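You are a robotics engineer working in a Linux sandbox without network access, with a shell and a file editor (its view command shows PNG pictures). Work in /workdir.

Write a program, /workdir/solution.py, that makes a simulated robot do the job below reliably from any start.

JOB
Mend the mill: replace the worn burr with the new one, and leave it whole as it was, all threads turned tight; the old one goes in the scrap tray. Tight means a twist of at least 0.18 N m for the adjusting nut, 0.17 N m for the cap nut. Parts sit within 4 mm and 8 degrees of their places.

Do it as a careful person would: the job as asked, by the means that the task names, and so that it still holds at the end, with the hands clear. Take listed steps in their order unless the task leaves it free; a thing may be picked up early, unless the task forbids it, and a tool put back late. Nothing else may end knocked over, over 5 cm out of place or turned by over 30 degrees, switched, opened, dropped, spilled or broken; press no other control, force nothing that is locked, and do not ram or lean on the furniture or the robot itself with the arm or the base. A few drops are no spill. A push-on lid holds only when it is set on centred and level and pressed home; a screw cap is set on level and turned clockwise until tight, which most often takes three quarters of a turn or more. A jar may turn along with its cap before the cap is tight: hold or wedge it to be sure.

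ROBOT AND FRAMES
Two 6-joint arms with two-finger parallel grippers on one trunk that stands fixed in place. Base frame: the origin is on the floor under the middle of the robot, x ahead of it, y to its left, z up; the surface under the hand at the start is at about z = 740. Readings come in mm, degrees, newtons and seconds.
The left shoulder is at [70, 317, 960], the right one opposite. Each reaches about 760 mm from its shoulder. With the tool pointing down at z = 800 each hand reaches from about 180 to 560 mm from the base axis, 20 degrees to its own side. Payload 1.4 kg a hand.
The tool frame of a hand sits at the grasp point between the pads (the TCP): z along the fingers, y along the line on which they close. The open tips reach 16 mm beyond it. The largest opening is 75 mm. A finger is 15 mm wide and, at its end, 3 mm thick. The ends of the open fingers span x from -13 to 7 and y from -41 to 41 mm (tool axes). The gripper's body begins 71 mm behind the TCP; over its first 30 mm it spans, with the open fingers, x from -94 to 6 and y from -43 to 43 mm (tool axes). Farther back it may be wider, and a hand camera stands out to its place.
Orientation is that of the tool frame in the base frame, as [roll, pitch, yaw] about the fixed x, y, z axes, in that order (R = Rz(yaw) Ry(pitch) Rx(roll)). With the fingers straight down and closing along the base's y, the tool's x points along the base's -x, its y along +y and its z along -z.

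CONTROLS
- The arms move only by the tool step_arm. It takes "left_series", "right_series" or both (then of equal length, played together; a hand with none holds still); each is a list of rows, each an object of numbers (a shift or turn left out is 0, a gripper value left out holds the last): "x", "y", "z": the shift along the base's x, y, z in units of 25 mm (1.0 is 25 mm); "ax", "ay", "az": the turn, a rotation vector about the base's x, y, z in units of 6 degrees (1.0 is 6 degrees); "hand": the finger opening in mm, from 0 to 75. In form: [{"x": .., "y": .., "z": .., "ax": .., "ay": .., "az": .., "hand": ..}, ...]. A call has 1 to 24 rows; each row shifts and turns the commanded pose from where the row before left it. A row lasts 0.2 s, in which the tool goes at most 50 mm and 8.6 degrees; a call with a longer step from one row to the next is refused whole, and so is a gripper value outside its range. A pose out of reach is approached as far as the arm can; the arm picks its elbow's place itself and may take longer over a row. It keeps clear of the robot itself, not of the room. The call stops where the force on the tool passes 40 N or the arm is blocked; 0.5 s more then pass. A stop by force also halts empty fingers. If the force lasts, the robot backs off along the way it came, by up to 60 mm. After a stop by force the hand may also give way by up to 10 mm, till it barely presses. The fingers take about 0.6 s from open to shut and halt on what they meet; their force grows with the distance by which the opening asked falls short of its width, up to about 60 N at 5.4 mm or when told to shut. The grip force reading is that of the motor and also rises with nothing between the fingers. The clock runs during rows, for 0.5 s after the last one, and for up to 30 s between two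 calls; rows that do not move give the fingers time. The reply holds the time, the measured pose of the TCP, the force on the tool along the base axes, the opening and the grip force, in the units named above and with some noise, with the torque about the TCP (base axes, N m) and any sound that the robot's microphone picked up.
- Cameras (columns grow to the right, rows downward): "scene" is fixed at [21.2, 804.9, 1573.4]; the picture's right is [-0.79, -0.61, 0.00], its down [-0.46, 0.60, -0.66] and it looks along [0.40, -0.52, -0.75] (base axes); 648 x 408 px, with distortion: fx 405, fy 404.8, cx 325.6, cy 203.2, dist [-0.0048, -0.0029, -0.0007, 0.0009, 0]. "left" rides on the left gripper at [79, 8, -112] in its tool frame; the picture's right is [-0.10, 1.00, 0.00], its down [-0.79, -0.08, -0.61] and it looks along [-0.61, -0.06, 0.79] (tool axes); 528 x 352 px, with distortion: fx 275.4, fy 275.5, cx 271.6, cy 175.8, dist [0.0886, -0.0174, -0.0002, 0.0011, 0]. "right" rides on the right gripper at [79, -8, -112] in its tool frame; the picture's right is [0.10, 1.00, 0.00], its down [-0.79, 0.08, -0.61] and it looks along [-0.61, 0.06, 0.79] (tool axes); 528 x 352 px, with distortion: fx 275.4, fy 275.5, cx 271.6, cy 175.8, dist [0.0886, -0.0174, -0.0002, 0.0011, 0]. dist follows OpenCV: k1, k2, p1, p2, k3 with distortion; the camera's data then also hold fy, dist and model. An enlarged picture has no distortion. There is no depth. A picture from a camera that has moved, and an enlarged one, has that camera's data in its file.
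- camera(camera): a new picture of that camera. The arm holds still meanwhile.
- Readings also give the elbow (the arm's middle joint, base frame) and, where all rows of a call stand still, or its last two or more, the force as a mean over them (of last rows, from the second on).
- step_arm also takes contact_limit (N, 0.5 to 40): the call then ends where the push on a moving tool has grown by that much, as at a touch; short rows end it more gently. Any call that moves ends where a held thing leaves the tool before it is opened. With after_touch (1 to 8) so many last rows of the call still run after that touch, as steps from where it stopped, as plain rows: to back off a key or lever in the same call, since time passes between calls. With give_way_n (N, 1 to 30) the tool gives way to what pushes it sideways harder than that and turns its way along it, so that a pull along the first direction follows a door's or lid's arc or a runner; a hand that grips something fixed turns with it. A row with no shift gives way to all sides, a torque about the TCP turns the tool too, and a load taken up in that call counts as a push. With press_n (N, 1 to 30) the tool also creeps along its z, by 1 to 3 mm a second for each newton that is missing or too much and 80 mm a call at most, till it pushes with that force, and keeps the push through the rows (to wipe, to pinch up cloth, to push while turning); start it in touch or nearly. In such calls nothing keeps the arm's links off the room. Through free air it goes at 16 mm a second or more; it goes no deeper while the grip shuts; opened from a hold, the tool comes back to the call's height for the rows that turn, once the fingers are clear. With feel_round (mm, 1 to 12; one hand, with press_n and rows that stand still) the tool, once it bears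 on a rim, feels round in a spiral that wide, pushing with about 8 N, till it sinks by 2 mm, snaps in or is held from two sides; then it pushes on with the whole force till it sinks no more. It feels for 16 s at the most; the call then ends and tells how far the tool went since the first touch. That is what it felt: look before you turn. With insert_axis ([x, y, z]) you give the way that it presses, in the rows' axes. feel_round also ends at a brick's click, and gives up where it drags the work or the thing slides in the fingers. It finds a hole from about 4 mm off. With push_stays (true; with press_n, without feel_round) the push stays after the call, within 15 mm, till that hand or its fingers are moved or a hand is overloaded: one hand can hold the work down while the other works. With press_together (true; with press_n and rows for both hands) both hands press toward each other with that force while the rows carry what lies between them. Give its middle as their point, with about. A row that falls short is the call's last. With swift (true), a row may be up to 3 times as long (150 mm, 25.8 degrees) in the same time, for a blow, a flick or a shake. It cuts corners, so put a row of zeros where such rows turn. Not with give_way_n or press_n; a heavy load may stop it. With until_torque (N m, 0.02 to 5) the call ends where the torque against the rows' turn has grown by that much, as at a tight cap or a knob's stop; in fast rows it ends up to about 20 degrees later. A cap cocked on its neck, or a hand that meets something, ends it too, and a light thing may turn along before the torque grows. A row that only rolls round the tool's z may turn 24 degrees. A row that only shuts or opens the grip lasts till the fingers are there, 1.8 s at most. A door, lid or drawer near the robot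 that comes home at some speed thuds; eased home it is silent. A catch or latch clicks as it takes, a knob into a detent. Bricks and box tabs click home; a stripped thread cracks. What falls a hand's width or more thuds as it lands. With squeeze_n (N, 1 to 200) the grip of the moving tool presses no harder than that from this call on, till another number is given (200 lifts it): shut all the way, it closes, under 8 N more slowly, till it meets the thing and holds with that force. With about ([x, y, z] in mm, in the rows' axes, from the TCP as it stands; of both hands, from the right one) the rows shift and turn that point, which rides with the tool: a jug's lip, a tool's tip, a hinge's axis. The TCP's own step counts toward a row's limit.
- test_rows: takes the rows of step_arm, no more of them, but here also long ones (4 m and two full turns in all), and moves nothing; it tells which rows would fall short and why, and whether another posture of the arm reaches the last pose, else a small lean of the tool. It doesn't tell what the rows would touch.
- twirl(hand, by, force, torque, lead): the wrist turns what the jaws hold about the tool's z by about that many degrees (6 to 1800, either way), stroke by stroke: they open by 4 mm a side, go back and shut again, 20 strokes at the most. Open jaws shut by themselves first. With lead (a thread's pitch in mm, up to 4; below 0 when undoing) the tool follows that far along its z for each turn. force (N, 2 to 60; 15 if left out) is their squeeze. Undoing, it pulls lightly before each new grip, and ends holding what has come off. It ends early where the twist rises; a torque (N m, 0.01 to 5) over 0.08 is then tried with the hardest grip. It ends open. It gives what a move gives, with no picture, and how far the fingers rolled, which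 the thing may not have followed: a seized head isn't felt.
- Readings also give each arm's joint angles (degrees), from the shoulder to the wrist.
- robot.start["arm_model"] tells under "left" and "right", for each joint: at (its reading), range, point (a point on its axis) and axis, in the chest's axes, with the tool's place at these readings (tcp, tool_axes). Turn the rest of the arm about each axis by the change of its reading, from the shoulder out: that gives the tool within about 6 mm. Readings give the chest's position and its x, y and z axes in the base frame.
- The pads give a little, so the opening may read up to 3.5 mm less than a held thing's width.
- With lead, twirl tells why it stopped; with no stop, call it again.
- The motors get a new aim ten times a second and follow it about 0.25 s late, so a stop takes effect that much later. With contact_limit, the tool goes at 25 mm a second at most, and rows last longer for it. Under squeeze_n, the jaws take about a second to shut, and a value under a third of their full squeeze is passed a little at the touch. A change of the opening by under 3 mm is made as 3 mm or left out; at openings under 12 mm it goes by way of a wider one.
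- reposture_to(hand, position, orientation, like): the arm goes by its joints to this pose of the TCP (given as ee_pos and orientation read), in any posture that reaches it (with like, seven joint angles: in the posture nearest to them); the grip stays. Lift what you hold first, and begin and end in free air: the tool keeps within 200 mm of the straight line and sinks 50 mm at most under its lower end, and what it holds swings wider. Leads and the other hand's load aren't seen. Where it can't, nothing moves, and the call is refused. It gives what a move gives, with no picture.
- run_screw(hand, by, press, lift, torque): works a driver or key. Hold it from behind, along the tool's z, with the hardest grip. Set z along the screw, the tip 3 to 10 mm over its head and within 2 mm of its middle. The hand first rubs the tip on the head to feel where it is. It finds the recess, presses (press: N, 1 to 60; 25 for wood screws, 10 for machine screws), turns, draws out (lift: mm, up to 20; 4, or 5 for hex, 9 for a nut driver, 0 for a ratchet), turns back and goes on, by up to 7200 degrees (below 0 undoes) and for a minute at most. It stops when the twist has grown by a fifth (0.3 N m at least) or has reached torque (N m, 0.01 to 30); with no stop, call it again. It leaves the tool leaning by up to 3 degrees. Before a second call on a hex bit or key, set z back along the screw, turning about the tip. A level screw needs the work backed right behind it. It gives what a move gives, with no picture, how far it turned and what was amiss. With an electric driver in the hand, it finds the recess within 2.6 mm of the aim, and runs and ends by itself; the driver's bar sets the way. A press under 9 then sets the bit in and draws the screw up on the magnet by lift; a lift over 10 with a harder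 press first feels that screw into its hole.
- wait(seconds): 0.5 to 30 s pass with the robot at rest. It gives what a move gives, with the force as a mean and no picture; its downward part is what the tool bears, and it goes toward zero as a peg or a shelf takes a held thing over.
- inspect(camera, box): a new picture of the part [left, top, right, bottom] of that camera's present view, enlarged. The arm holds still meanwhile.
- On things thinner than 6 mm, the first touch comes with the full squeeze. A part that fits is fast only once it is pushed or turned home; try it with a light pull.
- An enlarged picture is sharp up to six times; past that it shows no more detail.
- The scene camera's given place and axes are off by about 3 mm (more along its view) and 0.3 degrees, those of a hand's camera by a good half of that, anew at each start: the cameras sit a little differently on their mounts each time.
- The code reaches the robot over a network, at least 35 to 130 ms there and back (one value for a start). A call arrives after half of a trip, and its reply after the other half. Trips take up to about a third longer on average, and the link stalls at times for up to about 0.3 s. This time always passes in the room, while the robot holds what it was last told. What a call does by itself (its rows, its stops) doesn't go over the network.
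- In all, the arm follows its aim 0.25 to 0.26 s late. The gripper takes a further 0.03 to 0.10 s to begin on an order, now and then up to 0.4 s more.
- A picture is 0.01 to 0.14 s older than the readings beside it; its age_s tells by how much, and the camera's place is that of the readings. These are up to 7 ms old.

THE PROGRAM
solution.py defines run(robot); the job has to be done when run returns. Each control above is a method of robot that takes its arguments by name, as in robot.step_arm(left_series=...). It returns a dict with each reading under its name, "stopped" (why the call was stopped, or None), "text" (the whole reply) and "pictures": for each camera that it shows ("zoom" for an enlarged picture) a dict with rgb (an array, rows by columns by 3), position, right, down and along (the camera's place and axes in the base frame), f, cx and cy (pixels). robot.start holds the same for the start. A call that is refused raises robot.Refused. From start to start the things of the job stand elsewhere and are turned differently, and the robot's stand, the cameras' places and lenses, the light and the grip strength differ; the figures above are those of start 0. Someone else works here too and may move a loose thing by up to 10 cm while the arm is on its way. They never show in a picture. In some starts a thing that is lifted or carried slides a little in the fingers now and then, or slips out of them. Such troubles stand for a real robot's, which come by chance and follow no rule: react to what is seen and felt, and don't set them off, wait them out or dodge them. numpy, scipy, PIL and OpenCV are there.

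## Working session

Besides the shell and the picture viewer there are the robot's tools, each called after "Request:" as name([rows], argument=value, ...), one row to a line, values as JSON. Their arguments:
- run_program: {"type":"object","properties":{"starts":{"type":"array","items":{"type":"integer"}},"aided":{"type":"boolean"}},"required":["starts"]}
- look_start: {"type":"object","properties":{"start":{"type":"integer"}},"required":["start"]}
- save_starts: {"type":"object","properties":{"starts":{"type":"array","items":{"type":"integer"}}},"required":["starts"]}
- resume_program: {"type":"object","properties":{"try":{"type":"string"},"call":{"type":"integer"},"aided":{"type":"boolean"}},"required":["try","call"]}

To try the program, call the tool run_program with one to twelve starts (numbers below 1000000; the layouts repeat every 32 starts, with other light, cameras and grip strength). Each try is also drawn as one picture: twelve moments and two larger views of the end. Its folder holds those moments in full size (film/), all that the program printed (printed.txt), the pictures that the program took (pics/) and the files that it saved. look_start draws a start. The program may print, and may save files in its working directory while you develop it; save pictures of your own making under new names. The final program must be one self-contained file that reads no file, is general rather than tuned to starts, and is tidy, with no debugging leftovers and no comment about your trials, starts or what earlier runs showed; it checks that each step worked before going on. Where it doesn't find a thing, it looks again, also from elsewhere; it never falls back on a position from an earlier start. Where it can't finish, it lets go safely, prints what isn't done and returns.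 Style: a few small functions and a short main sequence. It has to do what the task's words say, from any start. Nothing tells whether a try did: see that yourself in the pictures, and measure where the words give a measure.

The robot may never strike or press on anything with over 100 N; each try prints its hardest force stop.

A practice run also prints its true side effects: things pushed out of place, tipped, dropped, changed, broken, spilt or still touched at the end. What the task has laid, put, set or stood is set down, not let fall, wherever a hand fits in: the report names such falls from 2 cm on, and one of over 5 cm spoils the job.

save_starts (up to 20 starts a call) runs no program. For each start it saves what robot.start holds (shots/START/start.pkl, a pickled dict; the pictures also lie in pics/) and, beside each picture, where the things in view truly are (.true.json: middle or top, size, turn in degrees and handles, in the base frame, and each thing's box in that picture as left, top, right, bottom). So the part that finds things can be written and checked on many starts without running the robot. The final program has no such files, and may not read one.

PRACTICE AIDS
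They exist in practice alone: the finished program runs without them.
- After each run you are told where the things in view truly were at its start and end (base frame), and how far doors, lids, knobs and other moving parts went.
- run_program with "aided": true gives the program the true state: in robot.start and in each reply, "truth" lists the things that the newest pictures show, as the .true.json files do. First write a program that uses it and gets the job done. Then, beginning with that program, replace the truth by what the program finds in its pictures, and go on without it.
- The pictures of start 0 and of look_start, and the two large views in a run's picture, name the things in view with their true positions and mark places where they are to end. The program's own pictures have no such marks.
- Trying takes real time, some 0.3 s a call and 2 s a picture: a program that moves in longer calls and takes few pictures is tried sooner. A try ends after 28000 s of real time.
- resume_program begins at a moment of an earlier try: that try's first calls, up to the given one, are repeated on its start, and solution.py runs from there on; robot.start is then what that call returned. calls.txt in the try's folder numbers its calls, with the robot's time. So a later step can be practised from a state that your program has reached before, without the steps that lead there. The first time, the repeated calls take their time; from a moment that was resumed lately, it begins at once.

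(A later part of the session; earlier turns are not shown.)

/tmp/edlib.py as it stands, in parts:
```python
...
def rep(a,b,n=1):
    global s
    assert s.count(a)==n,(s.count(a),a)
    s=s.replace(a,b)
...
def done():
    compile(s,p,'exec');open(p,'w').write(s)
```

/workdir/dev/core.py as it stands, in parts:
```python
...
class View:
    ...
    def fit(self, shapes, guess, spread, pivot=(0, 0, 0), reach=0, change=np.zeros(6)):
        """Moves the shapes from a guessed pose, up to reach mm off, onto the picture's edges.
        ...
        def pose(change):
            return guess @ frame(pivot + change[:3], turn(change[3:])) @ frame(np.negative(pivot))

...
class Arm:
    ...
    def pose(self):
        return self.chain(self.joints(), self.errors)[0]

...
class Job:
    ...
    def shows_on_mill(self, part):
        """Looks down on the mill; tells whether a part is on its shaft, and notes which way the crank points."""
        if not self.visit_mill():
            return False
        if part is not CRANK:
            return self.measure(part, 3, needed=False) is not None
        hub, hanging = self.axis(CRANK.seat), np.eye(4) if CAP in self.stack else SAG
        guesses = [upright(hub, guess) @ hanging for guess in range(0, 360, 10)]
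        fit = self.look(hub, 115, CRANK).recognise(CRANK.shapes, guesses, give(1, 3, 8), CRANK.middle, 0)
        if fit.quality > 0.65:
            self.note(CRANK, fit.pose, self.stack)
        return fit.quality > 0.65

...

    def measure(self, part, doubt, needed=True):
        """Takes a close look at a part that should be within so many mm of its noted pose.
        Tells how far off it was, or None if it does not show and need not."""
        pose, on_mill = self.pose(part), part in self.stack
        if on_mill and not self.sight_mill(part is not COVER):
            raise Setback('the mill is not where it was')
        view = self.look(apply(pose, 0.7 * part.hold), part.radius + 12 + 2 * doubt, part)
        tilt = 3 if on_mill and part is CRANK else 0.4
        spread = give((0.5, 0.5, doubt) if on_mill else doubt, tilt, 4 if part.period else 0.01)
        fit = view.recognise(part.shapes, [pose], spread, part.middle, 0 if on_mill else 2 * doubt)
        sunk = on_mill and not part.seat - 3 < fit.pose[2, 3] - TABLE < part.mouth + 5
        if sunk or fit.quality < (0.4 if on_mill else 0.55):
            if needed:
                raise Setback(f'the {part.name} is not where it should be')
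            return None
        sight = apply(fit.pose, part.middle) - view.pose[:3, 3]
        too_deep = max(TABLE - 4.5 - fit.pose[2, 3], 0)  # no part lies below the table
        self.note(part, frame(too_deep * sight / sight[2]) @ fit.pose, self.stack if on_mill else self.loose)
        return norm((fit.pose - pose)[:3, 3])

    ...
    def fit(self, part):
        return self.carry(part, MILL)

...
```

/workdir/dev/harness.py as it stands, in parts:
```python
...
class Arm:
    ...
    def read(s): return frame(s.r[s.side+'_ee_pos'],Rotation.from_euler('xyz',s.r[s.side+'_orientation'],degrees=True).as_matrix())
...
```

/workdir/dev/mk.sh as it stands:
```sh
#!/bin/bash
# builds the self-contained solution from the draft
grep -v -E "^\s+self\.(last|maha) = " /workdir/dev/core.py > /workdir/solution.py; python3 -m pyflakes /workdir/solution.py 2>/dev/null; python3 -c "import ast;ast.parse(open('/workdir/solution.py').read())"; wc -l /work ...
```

```bash
cd /workdir; sed -n 900,1422p dev/core.py
```

```text
        if on_mill and not self.sight_mill(part is not COVER):
            raise Setback('the mill is not where it was')
        view = self.look(apply(pose, 0.7 * part.hold), part.radius + 12 + 2 * doubt, part)
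        tilt = 3 if on_mill and part is CRANK else 0.4
        spread = give((0.5, 0.5, doubt) if on_mill else doubt, tilt, 4 if part.period else 0.01)
        fit = view.recognise(part.shapes, [pose], spread, part.middle, 0 if on_mill else 2 * doubt)
        sunk = on_mill and not part.seat - 3 < fit.pose[2, 3] - TABLE < part.mouth + 5
        if sunk or fit.quality < (0.4 if on_mill else 0.55):
            if needed:
                raise Setback(f'the {part.name} is not where it should be')
            return None
        sight = apply(fit.pose, part.middle) - view.pose[:3, 3]
        too_deep = max(TABLE - 4.5 - fit.pose[2, 3], 0)  # no part lies below the table
        self.note(part, frame(too_deep * sight / sight[2]) @ fit.pose, self.stack if on_mill else self.loose)
        return norm((fit.pose - pose)[:3, 3])

    def check_grip(self, part):
        """Sees how a part sits in the fingers now; tells whether that was clear."""
        self.feel_grip(part)
        pose = self.pose(part)
        view = self.look(apply(pose, 0.7 * part.hold), part.radius + 14, part)
        yaw = 4 if part.period else 0.01
        firm = view.recognise(part.shapes, [pose], give(1.5, 1.5, yaw), part.hold, 2)
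        tilted = [pose @ frame(part.hold, turn([0, tilt, 0])) @ frame(-part.hold) for tilt in (0, -12, 12)]
        slid = view.recognise(part.shapes, tilted, give((4, 1, 4), 8, yaw), part.hold, 7)
        fit = slid if slid.quality > firm.quality + 0.1 else firm
        if fit.quality > 0.55:
            self.note(part, fit.pose, self.held)
        return fit.quality > 0.55

    def feel_grip(self, part):
        if not -4.5 < self.arm['gripper_width'] - part.width < 2:
            raise Setback(f'the {part.name} is not in the fingers')

    # ------------------------------------------------------------ planning

    def on_mill(self, pose):
        return norm((pose - self.loose[MILL])[:2, 3]) < 30

    def beside_mill(self, pose):
        return 30 <= norm((pose - self.loose[MILL])[:2, 3]) < 130

    def lift(self, pose):
        """How far a part has to rise from this pose before it may move sideways."""
        return TABLE + TIP + 15 - pose[2, 3] if self.on_mill(pose) else 40

    def allows(self, arm, part, pose, grasp, obstacles, margin):
        """Whether the arm can see and take, or leave, the part at this pose, touching nothing else."""
        low, near = pose @ grasp, raised(upright(pose[:3, 3], yaw_of(pose)) @ grasp, self.lift(pose))
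        if self.on_mill(pose):
            ends = (-SPAN, SPAN) if part.pitch else (0,)
            steepest = 26 if arm.distance(pose[:3, 3]) < 460 else 36
            return -1 < lean_of(grasp) < steepest and all(arm.reaches(turned(hand, by, pose[:3, 3])) for by in ends
                                                          for hand in (near, low, raised(low, self.lift(pose))))
        seen = obstacles.query(np.linspace(apply(near, EYE), apply(pose, part.middle), 60))[0].min() > 3
        if not (seen and clears(obstacles, [low], part.width, margin) and arm.reaches(low) and arm.reaches(near)):
            return False
        high = arm.above(near)
        way = [*between(low, near, 4), *between(near, high, 10)]
        if not clears(obstacles, way, part.width, margin):
            return False
        if min(apply(hand, BODY[:, :3])[:, 0].min() for hand in [low, *way]) < 240:
            self.use(arm)
            return arm.spares_robot([high, near, low])
        return True

    def stance(self, arm, part, pose, grasp, margin, yaw=None, exact=False):
        """The pose turned so that the arm can work there: facing it, or with the part as near that yaw as may be."""
        facing, sweep = arm.bearing(pose[:3, 3]) - yaw_of(grasp) - 180, 80 if margin in ROOMY else 140
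        yaw, exact = (facing + (0, 20, -20)[self.variant], False) if yaw is None else (yaw, exact)
        yaws = sorted(facing + np.arange(-sweep, sweep + 1, 10), key=lambda other: abs(wrap(other - yaw)))
        obstacles = cKDTree(self.skins(part))
        poses = (turned(pose, other - yaw_of(pose), pose[:3, 3]) for other in [yaw] + yaws * (not exact))
        return next((pose for pose in poses if self.allows(arm, part, pose, grasp, obstacles, margin)), None)

    def free_places(self, arm, part, grasp, taker, margin):
        """Poses on the bare table where the arm can leave the part for the taker; the handy and roomy ones first."""
        room = 4 * distance_transform_edt(np.pad(cv2.medianBlur(np.uint8(self.bare), 5), 1))[1:-1, 1:-1]
        wide, obstacles = room[::4, ::4] > 55, cKDTree(self.skins(part))
        places = GRID[::4, ::4][wide]
        stretch = np.maximum(*(np.abs(one.distance(places) - 365) for one in (arm, taker)))
        cramp = np.maximum(130 - room[::4, ::4][wide], 0) + np.maximum(95 - obstacles.query(places + 10 * UP)[0], 0)
        cost = np.maximum(stretch / 4, 2 * stretch - 120) + cramp + norm(places - self.loose[MILL][:3, 3], axis=1) / 10
        retake = pinch(part.hold, 0, 20)
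        for place in places[np.argsort(cost)]:
            for aside in (0, 25, -25):
                pose = upright(place, arm.bearing(place) + aside - yaw_of(grasp) - 180)
                body = apply(pose, part.skin)
                roomy = sample(np.float32(room), (body[None, :, :2] - GRID[0, 0, :2]) / 4).min() > 25 \
                    and obstacles.query(body)[0].min() > 40 and self.allows(arm, part, pose, grasp, obstacles, margin)
                if roomy and (taker is arm or self.stance(taker, part, pose, retake, margin) is not None):
                    yield pose

    def destination(self, arm, part, grasp, goal=None, taker=None, margin=ROOMY[-1]):
        """The pose at which the arm can leave the part at its goal (None for anywhere on the table), else None."""
        if goal is MILL:
            yaw = self.crank_home() if part is CRANK else None
            return self.stance(arm, part, raised(self.loose[MILL], part.seat), grasp, margin, yaw)
        if goal is TRAY:
            return self.stance(arm, part, raised(self.loose[TRAY], 4), grasp, margin)
        return next(self.free_places(arm, part, grasp, taker or arm, margin), None)

    def plan(self, part, goal):
        """An arm, its grasp, and the poses at which it takes and leaves the part. Where no arm can take it
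        to its goal, that is a place on the way; the goal that is reached comes last."""
        worker, pose = self.arms[0], self.pose(part)
        taker = min(self.arms, key=lambda arm: arm.distance(self.loose[TRAY][:3, 3])) if goal is TRAY else worker
        goals, yaw = dict.fromkeys([goal, None]), yaw_of(pose) if part.period else None
        ways = [*product(goals, ROOMY), *((reached, margin) for margin in TIGHT for reached in goals)]
        for (reached, margin), lean in product(ways, LEANS[self.variant:] + LEANS[:self.variant]):
            for arm in self.arms[:1 if part in self.stack or reached is MILL else 2]:
                behind = part is CRANK and abs(wrap(yaw_of(pose) - arm.bearing(pose[:3, 3]))) > 90
                grasp = grasp_on(part, 180 * behind, lean)
                source = self.stance(arm, part, pose, grasp, margin, yaw, part in self.loose)
                target = None if source is None else self.destination(arm, part, grasp, reached, taker, max(margin, 8))
                if target is not None:
                    return arm, grasp, source, target, reached
        raise Setback(f'no arm can move the {part.name}')

    def plan_tipping(self, form):
        """An arm, its grasp on a fallen part, that grasp tipped, and the poses at which it takes and leaves the part.
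        It is left with room for a full tipping; one that can be tipped only a little is merely taken there."""
        pose = self.pose(form)
        ways = [(slack, margin) for margins in (ROOMY, TIGHT) for slack in range(0, 71, 7) for margin in margins]
        for (slack, margin), arm, (heading, first, last) in product(ways, self.arms, TIPPINGS):
            full, grasp = (pinch(form.hold, heading, first + less * np.sign(last)) for less in (0, slack))
            source = self.stance(arm, form, pose, grasp, margin, yaw_of(pose) if form.period else None, True)
            tipped = pinch(form.hold, heading, last) if slack < 25 else grasp
            for target in () if source is None else self.free_places(arm, form, tipped, arm, max(margin, 8)):
                if self.stance(arm, form, target, full, margin + 10, yaw_of(target), True) is not None:
                    return arm, grasp, tipped, source, target
        raise Setback(f'no arm can stand the {form.name} up')

    # ------------------------------------------------------------ handling

    def slide(self, part, line, step, end, firmness=13):
        """Steps the held part up or down the vertical through a pose, till its foot is that far above the pose
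        or it resists. Returns its height, and, if it resists, how far the hand lags behind its aim."""
        lag, short, (x, y, height) = 0, 0, (self.pose(part) - line)[:3, 3]
        while (end - height) * step > 0:
            play = 1 if short > 0.35 * abs(step) else 0.8 / max(np.hypot(x, y), 0.8)
            self.arm.go(frame([x * play, y * play, height + step]) @ line @ inv(self.held[part]), 3)
            self.feel_grip(part)
            aim, (x, y, height) = height + step, (self.pose(part) - line)[:3, 3]
            short = (aim - height) * np.sign(step)
            lag = max(0, lag + short)
            if lag > (7 if step < 0 and self.arm['contact_force'][2] > 9 else firmness):
                return height, lag
        return height, 0

    def ease(self, rise):
        self.arm.play([np.r_[rise * UP, 0, 0, 0] / 2] * 2 * bool(rise))

    def close_on(self, part, squeeze):
        self.arm.grip(0, squeeze)
        self.feel_grip(part)

    def approach(self, part, source, grasp):
        """Brings the open fingers down round a part, and sees where exactly that is."""
        arm, on_mill = self.arm, part in self.stack
        if not part.period:
            self.note(part, source, self.stack if on_mill else self.loose)
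        hover = raised(self.pose(part) @ grasp, self.lift(source))
        if self.beside_mill(source):
            arm.travel(between(hover, arm.above(hover), 2)[0], part.width + 14)
            self.sight_mill()
            arm.go(hover, 15)
        else:
            arm.travel(hover, part.width + 14)
        if on_mill:
            self.sight_mill()
        elif self.measure(part, 8, needed=False) is None:
            self.measure(part, 18)
        arm.go(raised(self.pose(part) @ grasp, 20), 15, within=2)
        arm.go(self.pose(part) @ grasp, 6, within=1.5)
        self.measure(part, 2, needed=not self.beside_mill(source))

    def take(self, part, source, grasp):
        """Pinches a part and lifts it clear; a nut is unscrewed first."""
        arm, on_mill = self.arm, part in self.stack
        if on_mill and part is CRANK:
            self.swing_crank(yaw_of(source), 6)
        self.approach(part, source, grasp)
        if on_mill and part.pitch:
            return self.unscrew(part, yaw_of(source), grasp)
        for higher in (0, 1.5, 3):
            arm.go(raised(self.pose(part) @ grasp, higher), 6, within=0.8)
            self.close_on(part, part.squeeze)
            if self.draw_up(part):
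                return
            arm.grip(part.width + 14)
        raise Setback(f'the {part.name} does not come off by itself')

    def has_risen(self, part, height):
        """Whether a part in the mill shows about that much above its seat, rather than on it."""
        pose = self.pose(part)
        view = self.look(apply(pose, part.hold), part.radius + 20, part)
        fit = view.recognise(part.shapes, [pose, raised(pose, height)], give(1.5, 0.4, 0.01), part.middle, 2)
        return fit.quality > 0.55 and (fit.pose - pose)[2, 3] > 0.7 * height

    def comes_alone(self, part, line):
        """Draws the held part a little way up the shaft; goes back if it sticks or takes the one under it along."""
        height, lag = self.slide(part, line, 6, 10)
        if lag:
            self.ease(-0.7 * lag)
            return False
        if UNDER.get(part) in self.stack and self.has_risen(UNDER[part], height):
            self.slide(part, line, -5, 2)
            return False
        return True

    def draw_up(self, part):
        """Lifts the pinched part clear; tells whether it came."""
        pose, on_mill = self.pose(part), part in self.stack
        line = upright(pose[:3, 3], yaw_of(pose))
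        self.note(part, pose, self.held)
        if on_mill:
            if not self.comes_alone(part, line):
                self.note(part, pose, self.stack)
                return False
            self.slide(part, line, 10, self.lift(line) - 8)
        self.arm.go(raised(line, self.lift(line)) @ inv(self.held[part]), 6)
        self.check_grip(part)
        return True

    def let_go(self, part, where):
        pose = self.pose(part)
        self.arm.grip(part.width + 14)
        self.note(part, upright(pose[:3, 3], yaw_of(pose)), where)
        self.arm.rise(self.lift(pose), 10)

    def hover(self, part, target):
        self.arm.travel(raised(target, 40) @ inv(self.held[part]))
        self.feel_grip(part)

    def lower(self, part, target, askew=False):
        """Lowers the held part till it bears on the table or the tray, and lets go. Askew, it may bear early."""
        leeway, firmness = (32, 10) if askew else (14, 13)
        self.arm.go(raised(target, leeway + 6) @ inv(self.held[part]), 8)
        height, lag = self.slide(part, target, -5, -30, firmness)
        if height > leeway or not lag:
            self.bare[norm(GRID - target[:3, 3], axis=-1) < 20] = False
            raise Setback(f'the {part.name} does not come to stand')
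        self.ease(lag)
        self.let_go(part, self.loose)

    def set_down(self, part, target):
        self.hover(part, target)
        self.check_grip(part)
        self.lower(part, target)
        self.measure(part, 4)

    def check_tray(self, point):
        """Makes sure that the tray, and no bare table, lies all round a point."""
        view = self.look(point, 60, TRAY)
        ring = np.vstack([circle(point, 21), circle(point, 26)])
        ring, masks = view.pixels(ring[view.shows(ring)]), view.masks()
        if len(ring) < 10 or share(masks['bare'], ring) > 0.15 or share(masks['red'], ring) < 0.15:
            raise Setback('the scrap tray is not where it was')

    def put_in_tray(self, part, target):
        self.hover(part, target)
        self.check_grip(part)
        self.check_tray(target[:3, 3])
        self.lower(part, target)
        self.measure(part, 4)
        self.check_tray(self.pose(part)[:3, 3])

    def tip_up(self, part):
        """Takes a fallen part and lets it down with the wrist tipped, so that it rolls toward upright."""
        form = self.form(part)
        arm, grasp, tipped, source, target = self.plan_tipping(form)
        self.use(arm)
        self.take(form, source, grasp)
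        arm.go(arm.above(arm.pose()))
        self.held[form] = inv(tipped)
        self.hover(form, target)
        self.lower(form, target, askew=True)
        self.find(part)

    def put_on(self, part, target):
        """Threads the held part on the shaft and lowers it to its seat; a nut is screwed down."""
        line = turned(target, SPAN * bool(part.pitch), target[:3, 3])
        tip, bottom = TIP - part.seat, part.mouth - part.seat
        self.arm.travel(raised(line, tip + 15) @ inv(self.held[part]))
        for nudge in ((0, 0, 0), (0, 0, 0), (1, 0, 0), (-1, 0, 0)):
            self.arm.go(raised(line, tip + 15) @ inv(self.held[part]), 6)
            if not (self.sight_mill() and self.check_grip(part)):
                raise Setback(f'the {part.name} cannot be aimed at the shaft')
            self.arm.go(raised(line, tip + 6) @ inv(self.held[part]), 4, within=1)
            self.sight_mill()
            self.arm.go(raised(line, tip + 2) @ frame(nudge) @ inv(self.held[part]), 3, within=0.6)
            height, lag = self.slide(part, line, -5, bottom - 7)
            if lag and height < bottom + 2.5 and norm((self.pose(part) - line)[:2, 3]) < 3:
                break
            self.ease(lag)
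            self.slide(part, line, 10, tip)
        else:
            raise Setback(f'the {part.name} does not go on the shaft')
        if part.pitch:
            return self.screw(part, yaw_of(target))
        self.ease(0.8 * lag)
        self.let_go(part, self.stack)
        self.note(part, line @ SAG if part is CRANK else line, self.stack)
        if self.measure(part, 2) > 3:
            raise Setback(f'the {part.name} is not down on its seat')

    # ------------------------------------------------------------ turning

    def regrip(self, nut, yaw, grasp, squeeze, look=False):
        """Opens the fingers, takes the hand round to that yaw and pinches the nut again."""
        self.arm.grip(nut.width + 11)
        self.note(nut, upright(self.axis(self.stack[nut][2, 3]), yaw), self.stack)
        if look:
            self.arm.go(raised(self.pose(nut) @ grasp, 1))
            self.measure(nut, 1.5)
            self.note(nut, upright(self.axis(np.clip(self.stack[nut][2, 3], nut.seat, nut.mouth)), yaw), self.stack)
        self.arm.go(self.pose(nut) @ grasp, within=1)
        self.close_on(nut, squeeze)

    def axis(self, height):
        return apply(self.loose[MILL], height * UP)

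    def twist(self, nut, by, press=0, **options):
        """Turns the pinched nut along its thread; tells whether a rise in the torque stopped it."""
        self.ease(-press)
        done, stopped = self.arm.circle(by, self.axis(0), by / 360 * nut.pitch, **options)
        self.stack[nut][2, 3] += done / 360 * nut.pitch
        self.note(nut, turned(self.pose(nut), done, self.axis(0)), self.stack)
        return bool(stopped)

    def unscrew(self, nut, yaw, grasp):
        """Undoes a nut stroke by stroke and lifts it off; one that has slipped back on the shaft may need no stroke."""
        for stroke in range(45):
            self.regrip(nut, yaw - SPAN, grasp, 200 if stroke % 6 == 0 else 35, look=stroke % 6 == 5)
            height = self.stack[nut][2, 3]
            slipped = stroke == 0 and height > nut.mouth - 1
            stopped = slipped or self.twist(nut, 2 * SPAN, until_torque=5 if height < nut.seat + 1 else 0.25)
            if self.stack[nut][2, 3] > nut.mouth - (1 if stopped else 0.1 * nut.pitch):
                self.stack[nut][2, 3] = nut.mouth
                if self.draw_up(nut):
                    if nut is CAP:
                        self.stack[CRANK] = upright(CRANK.seat * UP, yaw_of(self.stack[CRANK])) @ SAG
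                    return
        raise Trouble(f'the {nut.name} does not come off')

    def screw(self, nut, yaw):
        """Runs the held nut down from the start of its thread to its seat."""
        grasp, drag = pinch(nut.hold, 0, lean_of(self.arm.pose())), []
        self.note(nut, upright(self.axis(nut.mouth), yaw + SPAN), self.stack)
        self.twist(nut, -2 * SPAN)
        self.ease(8)
        for stroke in range(45):
            self.regrip(nut, yaw + SPAN, grasp, 30, look=stroke % 6 == 3)
            press = 7 * (stroke < 4 or self.stack[nut][2, 3] > nut.mouth - nut.pitch)
            stopped = self.twist(nut, -2 * SPAN, press, until_torque=0.15)
            if not stopped:
                drag.append(self.arm['wrist_torque'][2])
                self.ease(press)
            if self.stack[nut][2, 3] < nut.seat + (1 if stopped else -0.5):
                self.drag = np.median(drag)
                return self.let_go(nut, self.stack)
        raise Setback(f'the {nut.name} does not run down its thread')

    def seize(self, nut, aside):
        """Comes down on a nut in the mill and pinches it hard, the hand turned aside by that much."""
        _, grasp, source, *_ = self.plan(nut, MILL)
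        self.approach(nut, source, grasp)
        self.regrip(nut, yaw_of(source) + aside, grasp, 200)

    def swing_crank(self, yaw, within):
        """Turns the loose crank by its knob till it points that way."""
        arm = self.arm
        for _ in range(7):
            by = self.crank_error(yaw)
            if abs(by) < within:
                return
            by, knob = np.clip(by, -60, 60), apply(self.pose(CRANK), KNOB)
            hands = (pinch(knob, arm.bearing(knob) - by / 2, lean) for lean in (15, 20, 25, 30, 35, 40, 45))
            hand = next((hand for hand in hands if all(arm.reaches(raised(turned(hand, k * by, self.axis(0)), 45))
                                                       for k in (0, 1))), None)
            if hand is None:
                break
            arm.travel(raised(hand, 45), 44)
            self.sight_mill()
            arm.go(hand, 8, within=1.5)
            arm.grip(0, 10)
            arm.circle(by, self.axis(0), 2 * (CAP not in self.stack))
            arm.grip(44)
            arm.rise(40, 10)
        raise Setback('the crank does not turn to where it should point')

    # ------------------------------------------------------------ whole steps

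    def empty_hand(self, form):
        """Sets down what the fingers still hold, or notes where it was lost; opens them and draws them clear."""
        self.arm.call('wait', seconds=1)
        if form in self.held:
            pose = self.pose(form)
            if abs(self.arm['gripper_width'] - form.width + 1) < 4:
                self.arm.rise(self.lift(pose), 6)
                target = self.destination(self.arm, form, inv(self.held[form]))
                if target is None:
                    raise Trouble(f'there is no room to set the {form.name} down')
                self.hover(form, target)
                return self.lower(form, target, askew=True)
            if self.on_mill(pose) and form.seat:
                self.note(form, upright(self.axis(form.mouth), yaw_of(pose)), self.stack)
            else:
                self.note(form, upright([*pose[:2, 3], TABLE], yaw_of(pose)), self.loose)
        self.arm.grip(np.clip(self.arm['gripper_width'], form.width + 14, 75))
        self.arm.rise(min(TABLE + TIP + 30 - self.arm.pose()[2, 3], 50), 10)

    def recover(self, part):
        """Empties the hand after a setback, and finds the part and where it belongs again."""
        self.empty_hand(self.form(part))
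        if part not in self.stack:
            self.find(part)
        elif not self.shows_on_mill(part):
            self.search(part)
        if part is WORN:
            self.find(TRAY)
        self.use(self.arms[0])
        if not self.visit_mill():
            self.find(MILL)

    def carry(self, part, goal):
        """Takes a part to its goal (None for anywhere on the table) or a step nearer; tells whether it is there."""
        if self.form(part) is not part:
            return self.tip_up(part)
        arm, grasp, source, target, reached = self.plan(part, goal)
        self.use(arm)
        self.take(part, source, grasp)
        {MILL: self.put_on, TRAY: self.put_in_tray, None: self.set_down}[reached](part, target)
        return reached is goal

    def examine(self, crank):
        """Notes which way the crank points."""
        self.crank_yaw = -self.crank_error(yaw_of(self.loose[MILL]))
        return crank in self.stack

    def remove(self, part):
        return self.carry(part, None)

    def scrap(self, part):
        return self.carry(part, TRAY)

    def fit(self, part):
        return self.carry(part, MILL)

    def point(self, crank):
        """Turns the crank, while it is loose, to about where it pointed at first."""
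        self.swing_crank(self.crank_home(), 15)
        return crank in self.stack

    def tighten(self, nut):
        """Turns a nut on in small steps till the torque, less the joints' own drag, stands well above what tight means.
        Tells whether it got so far, and is on its seat."""
        self.seize(nut, SPAN)
        start, torques = self.arm.pose(), [0]
        for row in self.arm.rows(turned(start, -by, self.axis(0)) for by in range(3, 2 * SPAN, 3)):
            self.arm.play([row, np.zeros(6), np.zeros(6)])
            torques.append(self.arm['wrist_torque'][2] - self.drag)
            if np.mean(torques[-2:]) > 0.3:
                break
        self.let_go(nut, self.stack)
        self.measure(nut, 2)
        return np.convolve(torques, [0.5, 0.5]).max() > 0.25 and self.stack[nut][2, 3] < nut.seat + 1.5

    def lock(self, cap):
        """Tightens the cap nut with the crank pointing as at first. Running down, the nut drags the crank along."""
        if abs(self.crank_error(self.crank_home())) > 4:
            self.seize(cap, -25)
            self.twist(cap, 50)
            self.let_go(cap, self.stack)
            self.swing_crank(self.crank_home(), 2.5)
        return self.tighten(cap) and abs(self.crank_error(self.crank_home())) < 5

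    def persist(self, step, part):
        """Repeats a step till it tells that it is done, and recovers from its setbacks."""
        upset, setbacks, self.variant = False, 0, 0
        for _ in range(20):
            try:
                if upset:
                    self.recover(part)
                upset = False
                if step(part):
                    return
            except Setback as setback:
                print(f'Another go: {setback}.')
                upset, setbacks = True, setbacks + 1
                self.variant = setbacks % 3
                if setbacks > 8:
                    break
        raise Trouble(f'the {part.name} resists all goes')

    def finish(self):
        """Lets go of whatever is in the hand, and takes the hand away."""
        try:
            self.empty_hand(next(iter(self.held), NUT))
            self.arm.travel(self.arm.lookout(*REST))
        except Trouble as trouble:
            print(f'Letting go where the hand is: {trouble}.')
            self.arm.play([np.r_[-12 * UP, 0, 0, 0]] * 24 * len(self.held), contact_limit=10)
            self.arm.grip(75)
            self.arm.play([np.r_[20 * UP, 0, 0, 0]] * 4)


def run(robot):
    job = Job(robot)
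    steps = [(job.examine, CRANK),
             (job.remove, CAP), (job.remove, CRANK), (job.remove, COVER), (job.remove, NUT), (job.remove, SPACER),
             (job.scrap, WORN), (job.fit, NEW),
             (job.fit, SPACER), (job.fit, NUT), (job.tighten, NUT), (job.fit, COVER),
             (job.fit, CRANK), (job.point, CRANK), (job.fit, CAP), (job.lock, CAP)]
    try:
        job.survey()
        while steps:
            job.persist(*steps[0])
            del steps[0]
    except Trouble as trouble:
        print(f'Stopped: {trouble}. Not done:', ', '.join(f'{step.__name__} the {part.name}' for step, part in steps))
    job.finish()
```

```bash
cd /workdir; cp dev/core.py dev/core_055.py; cat /tmp/edlib.py; python3 - <<'EOF'
exec(open('/tmp/edlib.py').read())
rep("""            return self.measure(part, 3, needed=False) is not None
""", """            return self.measure(part, 3, needed=False, least=0.7) is not None
""")
rep("""    def measure(self, part, doubt, needed=True):
        \"\"\"Takes a close look at a part that should be within so many mm of its noted pose.
        Tells how far off it was, or None if it does not show and need not.\"\"\"
""", """    def measure(self, part, doubt, needed=True, least=0.0):
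        \"\"\"Takes a close look at a part that should be within so many mm of its noted pose.
        Tells how far off it was, or None if it does not show (at least that clearly) and need not.\"\"\"
""")
rep("""        if sunk or fit.quality < (0.4 if on_mill else 0.55):
""", """        if sunk or fit.quality < max(least, 0.4 if on_mill else 0.55):
""")
done()
EOF
bash dev/mk.sh; awk 'length>120' solution.py; diff dev/sol_053.py solution.py
```

```text
p='/workdir/dev/core.py';s=open(p).read()
def rep(a,b,n=1):
    global s
    assert s.count(a)==n,(s.count(a),a)
    s=s.replace(a,b)
def between(a,b,new):
    global s
    i=s.index(a);j=s.index(b,i) if b else len(s);s=s[:i]+new+s[j:]
def done():
    compile(s,p,'exec');open(p,'w').write(s)
1420 /workdir/solution.py
340,342c340,345
<     def clutter(self, point, radius, screens):
<         """The share of a ring on the table that shows neither table nor tray, where no screen hides it."""
<         ring = circle(point, radius)
---
>     def clutter(self, body, screens):
>         """The share of the table just round a body that shows neither table nor tray, where no screen hides it."""
>         eye, places = self.pose[:3, 3], GRID.reshape(-1, 3)
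>         behind = eye + (body - eye) * (TABLE - eye[2]) / (body - eye)[:, 2:]
>         gaps = cKDTree(behind).query(places, distance_upper_bound=11)[0]
>         ring = places[(5 < gaps) & (gaps < 11)]
798,799c801
<                     itself = Placed(form.shapes, pose)
<                     if not small or view.clutter(pose[:3, 3], thing.radius + 10, [*screens, itself]) < 0.36:
---
>                     if not small or view.clutter(apply(pose, form.skin), screens) < 0.34:
836c838
<         last = self.loose.get(self.form(thing), frame((450, 0, TABLE)))[:3, 3]
---
>         last = self.loose.get(self.form(thing), self.loose[MILL])[:3, 3]
870,871c872,877
<     def crank_error(self, yaw):
<         """Looks which way the crank points on the mill; returns the turn from there to that yaw."""
---
>     def shows_on_mill(self, part):
>         """Looks down on the mill; tells whether a part is on its shaft, and notes which way the crank points."""
>         if not self.visit_mill():
>             return False
>         if part is not CRANK:
>             return self.measure(part, 3, needed=False, least=0.7) is not None
873,880c879,889
<         for _ in range(3):
<             if self.visit_mill():
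<                 guesses = [upright(hub, guess) @ hanging for guess in range(0, 360, 10)]
<                 fit = self.look(hub, 115, CRANK).recognise(CRANK.shapes, guesses, give(1, 3, 8), CRANK.middle, 0)
<                 if fit.quality > 0.65:
<                     self.note(CRANK, fit.pose, self.stack)
<                     return wrap(yaw - yaw_of(fit.pose))
<         raise Setback('the crank does not show on the mill')
---
>         guesses = [upright(hub, guess) @ hanging for guess in range(0, 360, 10)]
>         fit = self.look(hub, 115, CRANK).recognise(CRANK.shapes, guesses, give(1, 3, 8), CRANK.middle, 0)
>         if fit.quality > 0.65:
>             self.note(CRANK, fit.pose, self.stack)
>         return fit.quality > 0.65
> 
>     def crank_error(self, yaw):
>         """The turn from where the crank is seen to point on the mill, to that yaw."""
>         if not any(self.shows_on_mill(CRANK) for _ in range(3)):
>             raise Setback('the crank does not show on the mill')
>         return wrap(yaw - yaw_of(self.pose(CRANK)))
885c894
<     def measure(self, part, doubt, needed=True):
---
>     def measure(self, part, doubt, needed=True, least=0.0):
887c896
<         Tells how far off it was, or None if it does not show and need not."""
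---
>         Tells how far off it was, or None if it does not show (at least that clearly) and need not."""
896c905
<         if sunk or fit.quality < (0.4 if on_mill else 0.55):
---
>         if sunk or fit.quality < max(least, 0.4 if on_mill else 0.55):
1295c1304
<             if self.on_mill(pose) and pose[2, 3] < TABLE + TIP - 3:
---
>             if self.on_mill(pose) and form.seat:
1303,1304c1312
<         """Empties the hand after a setback, and finds the part and where it belongs again.
<         After every third setback, even a part that should be in the mill is looked for on the table."""
---
>         """Empties the hand after a setback, and finds the part and where it belongs again."""
1306,1313c1314,1317
<         if part in self.stack:
<             if self.variant == 0:
<                 self.search(part)
<         elif not self.search(part):
<             lost_at = self.pose(self.form(part))
<             if not self.on_mill(lost_at):
<                 raise Trouble(f'the {part.name} is nowhere to be seen')
<             self.note(part, upright(self.axis(part.mouth), yaw_of(lost_at)), self.stack)
---
>         if part not in self.stack:
>             self.find(part)
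>         elif not self.shows_on_mill(part):
>             self.search(part)
```

Request:
run_program(starts=[248,249,250,251,252,253,254,255,256,257,258,259])

```text
start 248: the program ran to its end; ended at 1873 s after 1384 calls; force stops 0; side effects: none; picture: runs/056_start248/film.png
truly, at the start (base frame, mm): coffee mill middle [388.0, 48.0, 822.0], turned -76.0 degrees; grounds drawer middle [372.0, 44.0, 772.0], turned -76.0 degrees; burr middle [549.0, 52.0, 753.0], turned -146.0 degrees; copper hopper cover middle [388.0, 48.0, 865.0], turned -76.0 degrees; crank handle middle [399.0, 5.0, 901.0], turned -76.0 degrees; cap nut middle [388.0, 48.0, 903.0], turned -76.0 degrees; scrap top [460.0, -141.0, 744.0], turned 94.0 degrees; scrap tray middle [460.0, -141.0, 751.0], turned 94.0 degrees
truly, at the end (base frame, mm): coffee mill middle [388.0, 48.0, 822.0], turned -76.0 degrees; grounds drawer middle [372.0, 44.0, 772.0], turned -76.0 degrees; copper hopper cover middle [388.0, 48.0, 865.0], turned -77.0 degrees; crank handle middle [398.0, 5.0, 901.0], turned -76.0 degrees; cap nut middle [388.0, 48.0, 903.0], turned 21.0 degrees; worn burr middle [456.0, -143.0, 757.0], turned -121.0 degrees; scrap top [461.0, -141.0, 744.0], turned 94.0 degrees

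start 249: the program ran to its end; ended at 1833 s after 1381 calls; force stops 0; side effects: none; picture: runs/056_start249/film.png
truly, at the start (base frame, mm): coffee mill middle [477.0, 211.0, 822.0], turned -62.0 degrees; grounds drawer middle [463.0, 204.0, 772.0], turned -62.0 degrees; burr middle [521.0, -64.0, 753.0], turned 53.0 degrees; copper hopper cover middle [477.0, 211.0, 865.0], turned -62.0 degrees; crank handle middle [498.0, 172.0, 901.0], turned -62.0 degrees; cap nut middle [477.0, 211.0, 903.0], turned -62.0 degrees; scrap top [490.0, -210.0, 744.0], turned -90.0 degrees; scrap tray middle [490.0, -210.0, 751.0], turned -90.0 degrees; leaflet middle [780.0, 110.0, 873.0], turned -88.0 degrees
truly, at the end (base frame, mm): coffee mill middle [477.0, 211.0, 822.0], turned -62.0 degrees; grounds drawer middle [463.0, 204.0, 772.0], turned -62.0 degrees; copper hopper cover middle [478.0, 211.0, 865.0], turned -60.0 degrees; crank handle middle [496.0, 171.0, 901.0], turned -64.0 degrees; cap nut middle [477.0, 211.0, 903.0], turned 36.0 degrees; worn burr middle [492.0, -211.0, 757.0], turned -125.0 degrees; scrap top [490.0, -210.0, 744.0], turned -90.0 degrees

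start 250: the program ran to its end; ended at 1728 s after 1244 calls; force stops 0; side effects: none; picture: runs/056_start250/film.png
truly, at the start (base frame, mm): coffee mill middle [442.0, 185.0, 822.0], turned -140.0 degrees; grounds drawer middle [431.0, 198.0, 772.0], turned -140.0 degrees; burr middle [307.0, 191.0, 753.0], turned 143.0 degrees; copper hopper cover middle [442.0, 185.0, 865.0], turned -140.0 degrees; crank handle middle [407.0, 157.0, 901.0], turned -140.0 degrees; cap nut middle [442.0, 185.0, 903.0], turned -140.0 degrees; scrap top [440.0, -60.0, 744.0], turned -90.0 degrees; scrap tray middle [440.0, -60.0, 751.0], turned -90.0 degrees; leaflet middle [696.0, 326.0, 873.0], turned -102.0 degrees
truly, at the end (base frame, mm): coffee mill middle [442.0, 185.0, 822.0], turned -140.0 degrees; grounds drawer middle [432.0, 198.0, 772.0], turned -140.0 degrees; copper hopper cover middle [442.0, 185.0, 865.0], turned -141.0 degrees; crank handle middle [408.0, 157.0, 901.0], turned -141.0 degrees; cap nut middle [442.0, 185.0, 903.0], turned -42.0 degrees; worn burr middle [440.0, -61.0, 757.0], turned -169.0 degrees; scrap top [440.0, -60.0, 744.0], turned -90.0 degrees

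start 251: the program ran to its end; ended at 1880 s after 1382 calls; force stops 0; side effects: none; picture: runs/056_start251/film.png
truly, at the start (base frame, mm): coffee mill middle [508.0, 143.0, 822.0], turned -139.0 degrees; grounds drawer middle [497.0, 155.0, 772.0], turned -139.0 degrees; burr middle [654.0, 50.0, 753.0], turned -84.0 degrees; copper hopper cover middle [508.0, 143.0, 865.0], turned -139.0 degrees; crank handle middle [474.0, 114.0, 901.0], turned -139.0 degrees; cap nut middle [508.0, 143.0, 903.0], turned -139.0 degrees; scrap top [640.0, -160.0, 744.0], turned -90.0 degrees; scrap tray middle [640.0, -160.0, 751.0], turned -90.0 degrees
truly, at the end (base frame, mm): coffee mill middle [508.0, 143.0, 822.0], turned -139.0 degrees; grounds drawer middle [497.0, 155.0, 772.0], turned -139.0 degrees; copper hopper cover middle [508.0, 143.0, 865.0], turned -147.0 degrees; crank handle middle [474.0, 114.0, 901.0], turned -140.0 degrees; cap nut middle [508.0, 143.0, 903.0], turned -141.0 degrees; worn burr middle [650.0, -150.0, 757.0], turned 178.0 degrees; scrap top [640.0, -160.0, 744.0], turned -90.0 degrees
Another go: the cover is not where it should be.

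start 252: the program ran to its end; ended at 1872 s after 1325 calls; force stops 0; side effects: none; picture: runs/056_start252/film.png
truly, at the start (base frame, mm): coffee mill middle [405.0, 221.0, 822.0], turned -147.0 degrees; grounds drawer middle [397.0, 235.0, 772.0], turned -147.0 degrees; burr middle [455.0, 91.0, 753.0], turned -59.0 degrees; copper hopper cover middle [405.0, 221.0, 865.0], turned -147.0 degrees; crank handle middle [368.0, 197.0, 901.0], turned -147.0 degrees; cap nut middle [405.0, 221.0, 903.0], turned -147.0 degrees; scrap top [330.0, -41.0, 744.0], turned -145.0 degrees; scrap tray middle [330.0, -41.0, 751.0], turned -145.0 degrees; leaflet middle [760.0, 204.0, 873.0], turned -97.0 degrees
truly, at the end (base frame, mm): coffee mill middle [405.0, 222.0, 822.0], turned -147.0 degrees; grounds drawer middle [397.0, 235.0, 772.0], turned -147.0 degrees; copper hopper cover middle [405.0, 222.0, 865.0], turned -147.0 degrees; crank handle middle [368.0, 199.0, 901.0], turned -149.0 degrees; cap nut middle [405.0, 222.0, 903.0], turned -45.0 degrees

start 253: the program ran to its end; ended at 1853 s after 1362 calls; force stops 0; side effects: none; picture: runs/056_start253/film.png
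truly, at the start (base frame, mm): coffee mill middle [511.0, 136.0, 822.0], turned -40.0 degrees; grounds drawer middle [501.0, 124.0, 772.0], turned -40.0 degrees; burr middle [327.0, 125.0, 753.0], turned 156.0 degrees; copper hopper cover middle [511.0, 136.0, 865.0], turned -40.0 degrees; crank handle middle [546.0, 108.0, 901.0], turned -40.0 degrees; cap nut middle [511.0, 136.0, 903.0], turned -40.0 degrees; scrap top [490.0, -160.0, 744.0], turned -90.0 degrees; scrap tray middle [490.0, -160.0, 751.0], turned -90.0 degrees; leaflet middle [785.0, 108.0, 873.0], turned -88.0 degrees
truly, at the end (base frame, mm): coffee mill middle [511.0, 136.0, 822.0], turned -40.0 degrees; grounds drawer middle [501.0, 124.0, 772.0], turned -40.0 degrees; copper hopper cover middle [512.0, 137.0, 865.0], turned -38.0 degrees; crank handle middle [547.0, 109.0, 901.0], turned -38.0 degrees; cap nut middle [511.0, 136.0, 903.0], turned 62.0 degrees; worn burr middle [491.0, -163.0, 757.0], turned -112.0 degrees; scrap top [491.0, -160.0, 744.0], turned -90.0 degrees

start 254: the program ran to its end; ended at 1960 s after 1424 calls; force stops 0; side effects: none; picture: runs/056_start254/film.png
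truly, at the start (base frame, mm): coffee mill middle [462.0, 80.0, 822.0], turned -53.0 degrees; grounds drawer middle [449.0, 71.0, 772.0], turned -53.0 degrees; burr middle [393.0, -59.0, 753.0], turned 60.0 degrees; copper hopper cover middle [462.0, 80.0, 865.0], turned -53.0 degrees; crank handle middle [488.0, 45.0, 901.0], turned -53.0 degrees; cap nut middle [462.0, 80.0, 903.0], turned -53.0 degrees; scrap top [490.0, -160.0, 744.0], turned -90.0 degrees; scrap tray middle [490.0, -160.0, 751.0], turned -90.0 degrees; leaflet middle [761.0, 136.0, 873.0], turned -82.0 degrees
truly, at the end (base frame, mm): coffee mill middle [462.0, 81.0, 822.0], turned -53.0 degrees; grounds drawer middle [449.0, 71.0, 772.0], turned -53.0 degrees; grinding ring middle [461.0, 82.0, 824.0], turned -53.0 degrees; burr middle [462.0, 81.0, 831.0], turned 78.0 degrees; copper hopper cover middle [462.0, 80.0, 865.0], turned -53.0 degrees; crank handle middle [487.0, 44.0, 901.0], turned -55.0 degrees; cap nut middle [462.0, 81.0, 903.0], turned 44.0 degrees; worn burr middle [491.0, -166.0, 757.0], turned -72.0 degrees; scrap top [490.0, -160.0, 744.0], turned -90.0 degrees
Another go: the scrap tray is not where it was.

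start 255: the program ran to its end; ended at 1847 s after 1321 calls; force stops 0; side effects: none; picture: runs/056_start255/film.png
truly, at the start (base frame, mm): coffee mill middle [445.0, 261.0, 822.0], turned -131.0 degrees; grounds drawer middle [433.0, 271.0, 772.0], turned -131.0 degrees; burr middle [312.0, 143.0, 753.0], turned -61.0 degrees; copper hopper cover middle [445.0, 261.0, 865.0], turned -131.0 degrees; crank handle middle [416.0, 227.0, 901.0], turned -131.0 degrees; cap nut middle [445.0, 261.0, 903.0], turned -131.0 degrees; scrap top [440.0, -110.0, 744.0], turned -90.0 degrees; scrap tray middle [440.0, -110.0, 751.0], turned -90.0 degrees; leaflet middle [687.0, 210.0, 873.0], turned -83.0 degrees
truly, at the end (base frame, mm): coffee mill middle [446.0, 261.0, 822.0], turned -131.0 degrees; grounds drawer middle [434.0, 271.0, 772.0], turned -131.0 degrees; copper hopper cover middle [446.0, 261.0, 865.0], turned -131.0 degrees; crank handle middle [416.0, 229.0, 901.0], turned -133.0 degrees; cap nut middle [446.0, 261.0, 903.0], turned -150.0 degrees; worn burr middle [436.0, -110.0, 757.0], turned -174.0 degrees; scrap top [441.0, -111.0, 744.0], turned -90.0 degrees
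Another go: stopped in row 2 (left hand): the held thing left the tool; the commanded pose is now the measured one.

start 256: the program ran to its end; ended at 1835 s after 1391 calls; force stops 0; side effects: none; picture: runs/056_start256/film.png
truly, at the start (base frame, mm): coffee mill middle [532.0, 335.0, 822.0], turned -116.0 degrees; grounds drawer middle [518.0, 341.0, 772.0], turned -116.0 degrees; burr middle [497.0, 75.0, 753.0], turned -159.0 degrees; copper hopper cover middle [532.0, 335.0, 865.0], turned -116.0 degrees; crank handle middle [513.0, 294.0, 901.0], turned -116.0 degrees; cap nut middle [532.0, 335.0, 903.0], turned -116.0 degrees; scrap top [540.0, -60.0, 744.0], turned -90.0 degrees; scrap tray middle [540.0, -60.0, 751.0], turned -90.0 degrees
truly, at the end (base frame, mm): coffee mill middle [532.0, 335.0, 822.0], turned -116.0 degrees; grounds drawer middle [518.0, 341.0, 772.0], turned -116.0 degrees; copper hopper cover middle [532.0, 334.0, 865.0], turned -115.0 degrees; crank handle middle [512.0, 295.0, 901.0], turned -117.0 degrees; cap nut middle [532.0, 335.0, 903.0], turned -116.0 degrees; worn burr middle [548.0, -69.0, 757.0], turned -157.0 degrees; scrap top [540.0, -60.0, 744.0], turned -90.0 degrees

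start 257: the program ran to its end; ended at 1729 s after 1221 calls; force stops 0; side effects: none; picture: runs/056_start257/film.png
truly, at the start (base frame, mm): coffee mill middle [492.0, 304.0, 822.0], turned -60.0 degrees; grounds drawer middle [479.0, 296.0, 772.0], turned -60.0 degrees; burr middle [580.0, 158.0, 753.0], turned -161.0 degrees; copper hopper cover middle [492.0, 304.0, 865.0], turned -60.0 degrees; crank handle middle [515.0, 265.0, 901.0], turned -60.0 degrees; cap nut middle [492.0, 304.0, 903.0], turned -60.0 degrees; scrap top [497.0, -36.0, 744.0], turned 100.0 degrees; scrap tray middle [497.0, -36.0, 751.0], turned 100.0 degrees
truly, at the end (base frame, mm): coffee mill middle [492.0, 304.0, 822.0], turned -60.0 degrees; grounds drawer middle [478.0, 296.0, 772.0], turned -60.0 degrees; copper hopper cover middle [492.0, 304.0, 865.0], turned -59.0 degrees; crank handle middle [515.0, 266.0, 901.0], turned -60.0 degrees; cap nut middle [492.0, 304.0, 903.0], turned -66.0 degrees; worn burr middle [497.0, -32.0, 757.0], turned -98.0 degrees; scrap top [497.0, -36.0, 744.0], turned 100.0 degrees

start 258: the program ran to its end; ended at 2232 s after 1560 calls; force stops 0; side effects: none; picture: runs/056_start258/film.png
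truly, at the start (base frame, mm): coffee mill middle [497.0, 345.0, 822.0], turned -89.0 degrees; grounds drawer middle [481.0, 345.0, 772.0], turned -89.0 degrees; burr middle [398.0, 133.0, 753.0], turned -102.0 degrees; copper hopper cover middle [497.0, 345.0, 865.0], turned -89.0 degrees; crank handle middle [497.0, 301.0, 901.0], turned -89.0 degrees; cap nut middle [497.0, 345.0, 903.0], turned -89.0 degrees; scrap top [555.0, 97.0, 744.0], turned -70.0 degrees
truly, at the end (base frame, mm): coffee mill middle [497.0, 345.0, 822.0], turned -90.0 degrees; grounds drawer middle [481.0, 345.0, 772.0], turned -90.0 degrees; copper hopper cover middle [496.0, 345.0, 865.0], turned -90.0 degrees; crank handle middle [497.0, 301.0, 901.0], turned -91.0 degrees; cap nut middle [497.0, 345.0, 903.0], turned 60.0 degrees; worn burr middle [552.0, 102.0, 757.0], turned -119.0 degrees; scrap top [555.0, 97.0, 744.0], turned -70.0 degrees
Another go: stopped in row 5 (left hand): the held thing left the tool; the commanded pose is now the measured one.
Another go: stopped in row 4 (left hand): the held thing left the tool; the commanded pose is now the measured one.

start 259: the program ran to its end; ended at 2084 s after 1476 calls; force stops 0; side effects: none; picture: runs/056_start259/film.png
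truly, at the start (base frame, mm): coffee mill middle [463.0, 99.0, 822.0], turned -86.0 degrees; grounds drawer middle [447.0, 98.0, 772.0], turned -86.0 degrees; burr middle [651.0, 38.0, 753.0], turned 40.0 degrees; copper hopper cover middle [463.0, 99.0, 865.0], turned -86.0 degrees; crank handle middle [465.0, 55.0, 901.0], turned -86.0 degrees; cap nut middle [463.0, 99.0, 903.0], turned -86.0 degrees; scrap top [590.0, -110.0, 744.0], turned -90.0 degrees; scrap tray middle [590.0, -110.0, 751.0], turned -90.0 degrees; leaflet middle [837.0, 285.0, 873.0], turned -88.0 degrees
truly, at the end (base frame, mm): coffee mill middle [463.0, 99.0, 822.0], turned -86.0 degrees; grounds drawer middle [447.0, 98.0, 772.0], turned -86.0 degrees; copper hopper cover middle [462.0, 99.0, 865.0], turned -86.0 degrees; crank handle middle [464.0, 54.0, 901.0], turned -88.0 degrees; cap nut middle [463.0, 99.0, 903.0], turned 18.0 degrees; worn burr middle [571.0, -114.0, 757.0], turned -134.0 degrees; scrap top [590.0, -110.0, 744.0], turned -90.0 degrees
```

```bash
cd /workdir; cat dev/traypics.py; python3 dev/traypics.py runs/056_start252; ls runs/056_start252 runs/056_start252/film
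```

```text
import sys,glob,cv2,numpy as np
ims=[]
for run in sys.argv[1:]:
    fs=sorted(glob.glob(f'{run}/pics/*zoom.png'),key=lambda f:int(f.split('/')[-1].split('_')[0]));best=None
    for f in fs:
        a=cv2.imread(f);b=np.float32(a[::4,::4]);s=b.sum(-1)+15
        if (((b[...,2]-b[...,1])/s)>0.3).mean()>0.15: best=(f,a)
    a=cv2.resize(best[1],(300,200));cv2.putText(a,run.split('/')[-1]+' '+best[0].split('/')[-1][:-9],(4,16),0,.5,(0,255,255),1);ims.append(a)
while len(ims)%4: ims.append(ims[0]*0)
cv2.imwrite('/tmp/m.png',np.vstack([np.hstack(ims[i:i+4]) for i in range(0,len(ims),4)]))
runs/056_start252:
calls.txt
film
film.png
pics
printed.txt
solution.py

runs/056_start252/film:
00_0s.png
01_47s.png
02_104s.png
03_169s.png
04_267s.png
05_421s.png
06_642s.png
07_793s.png
08_976s.png
09_1203s.png
10_1564s.png
11_1872s.png
```

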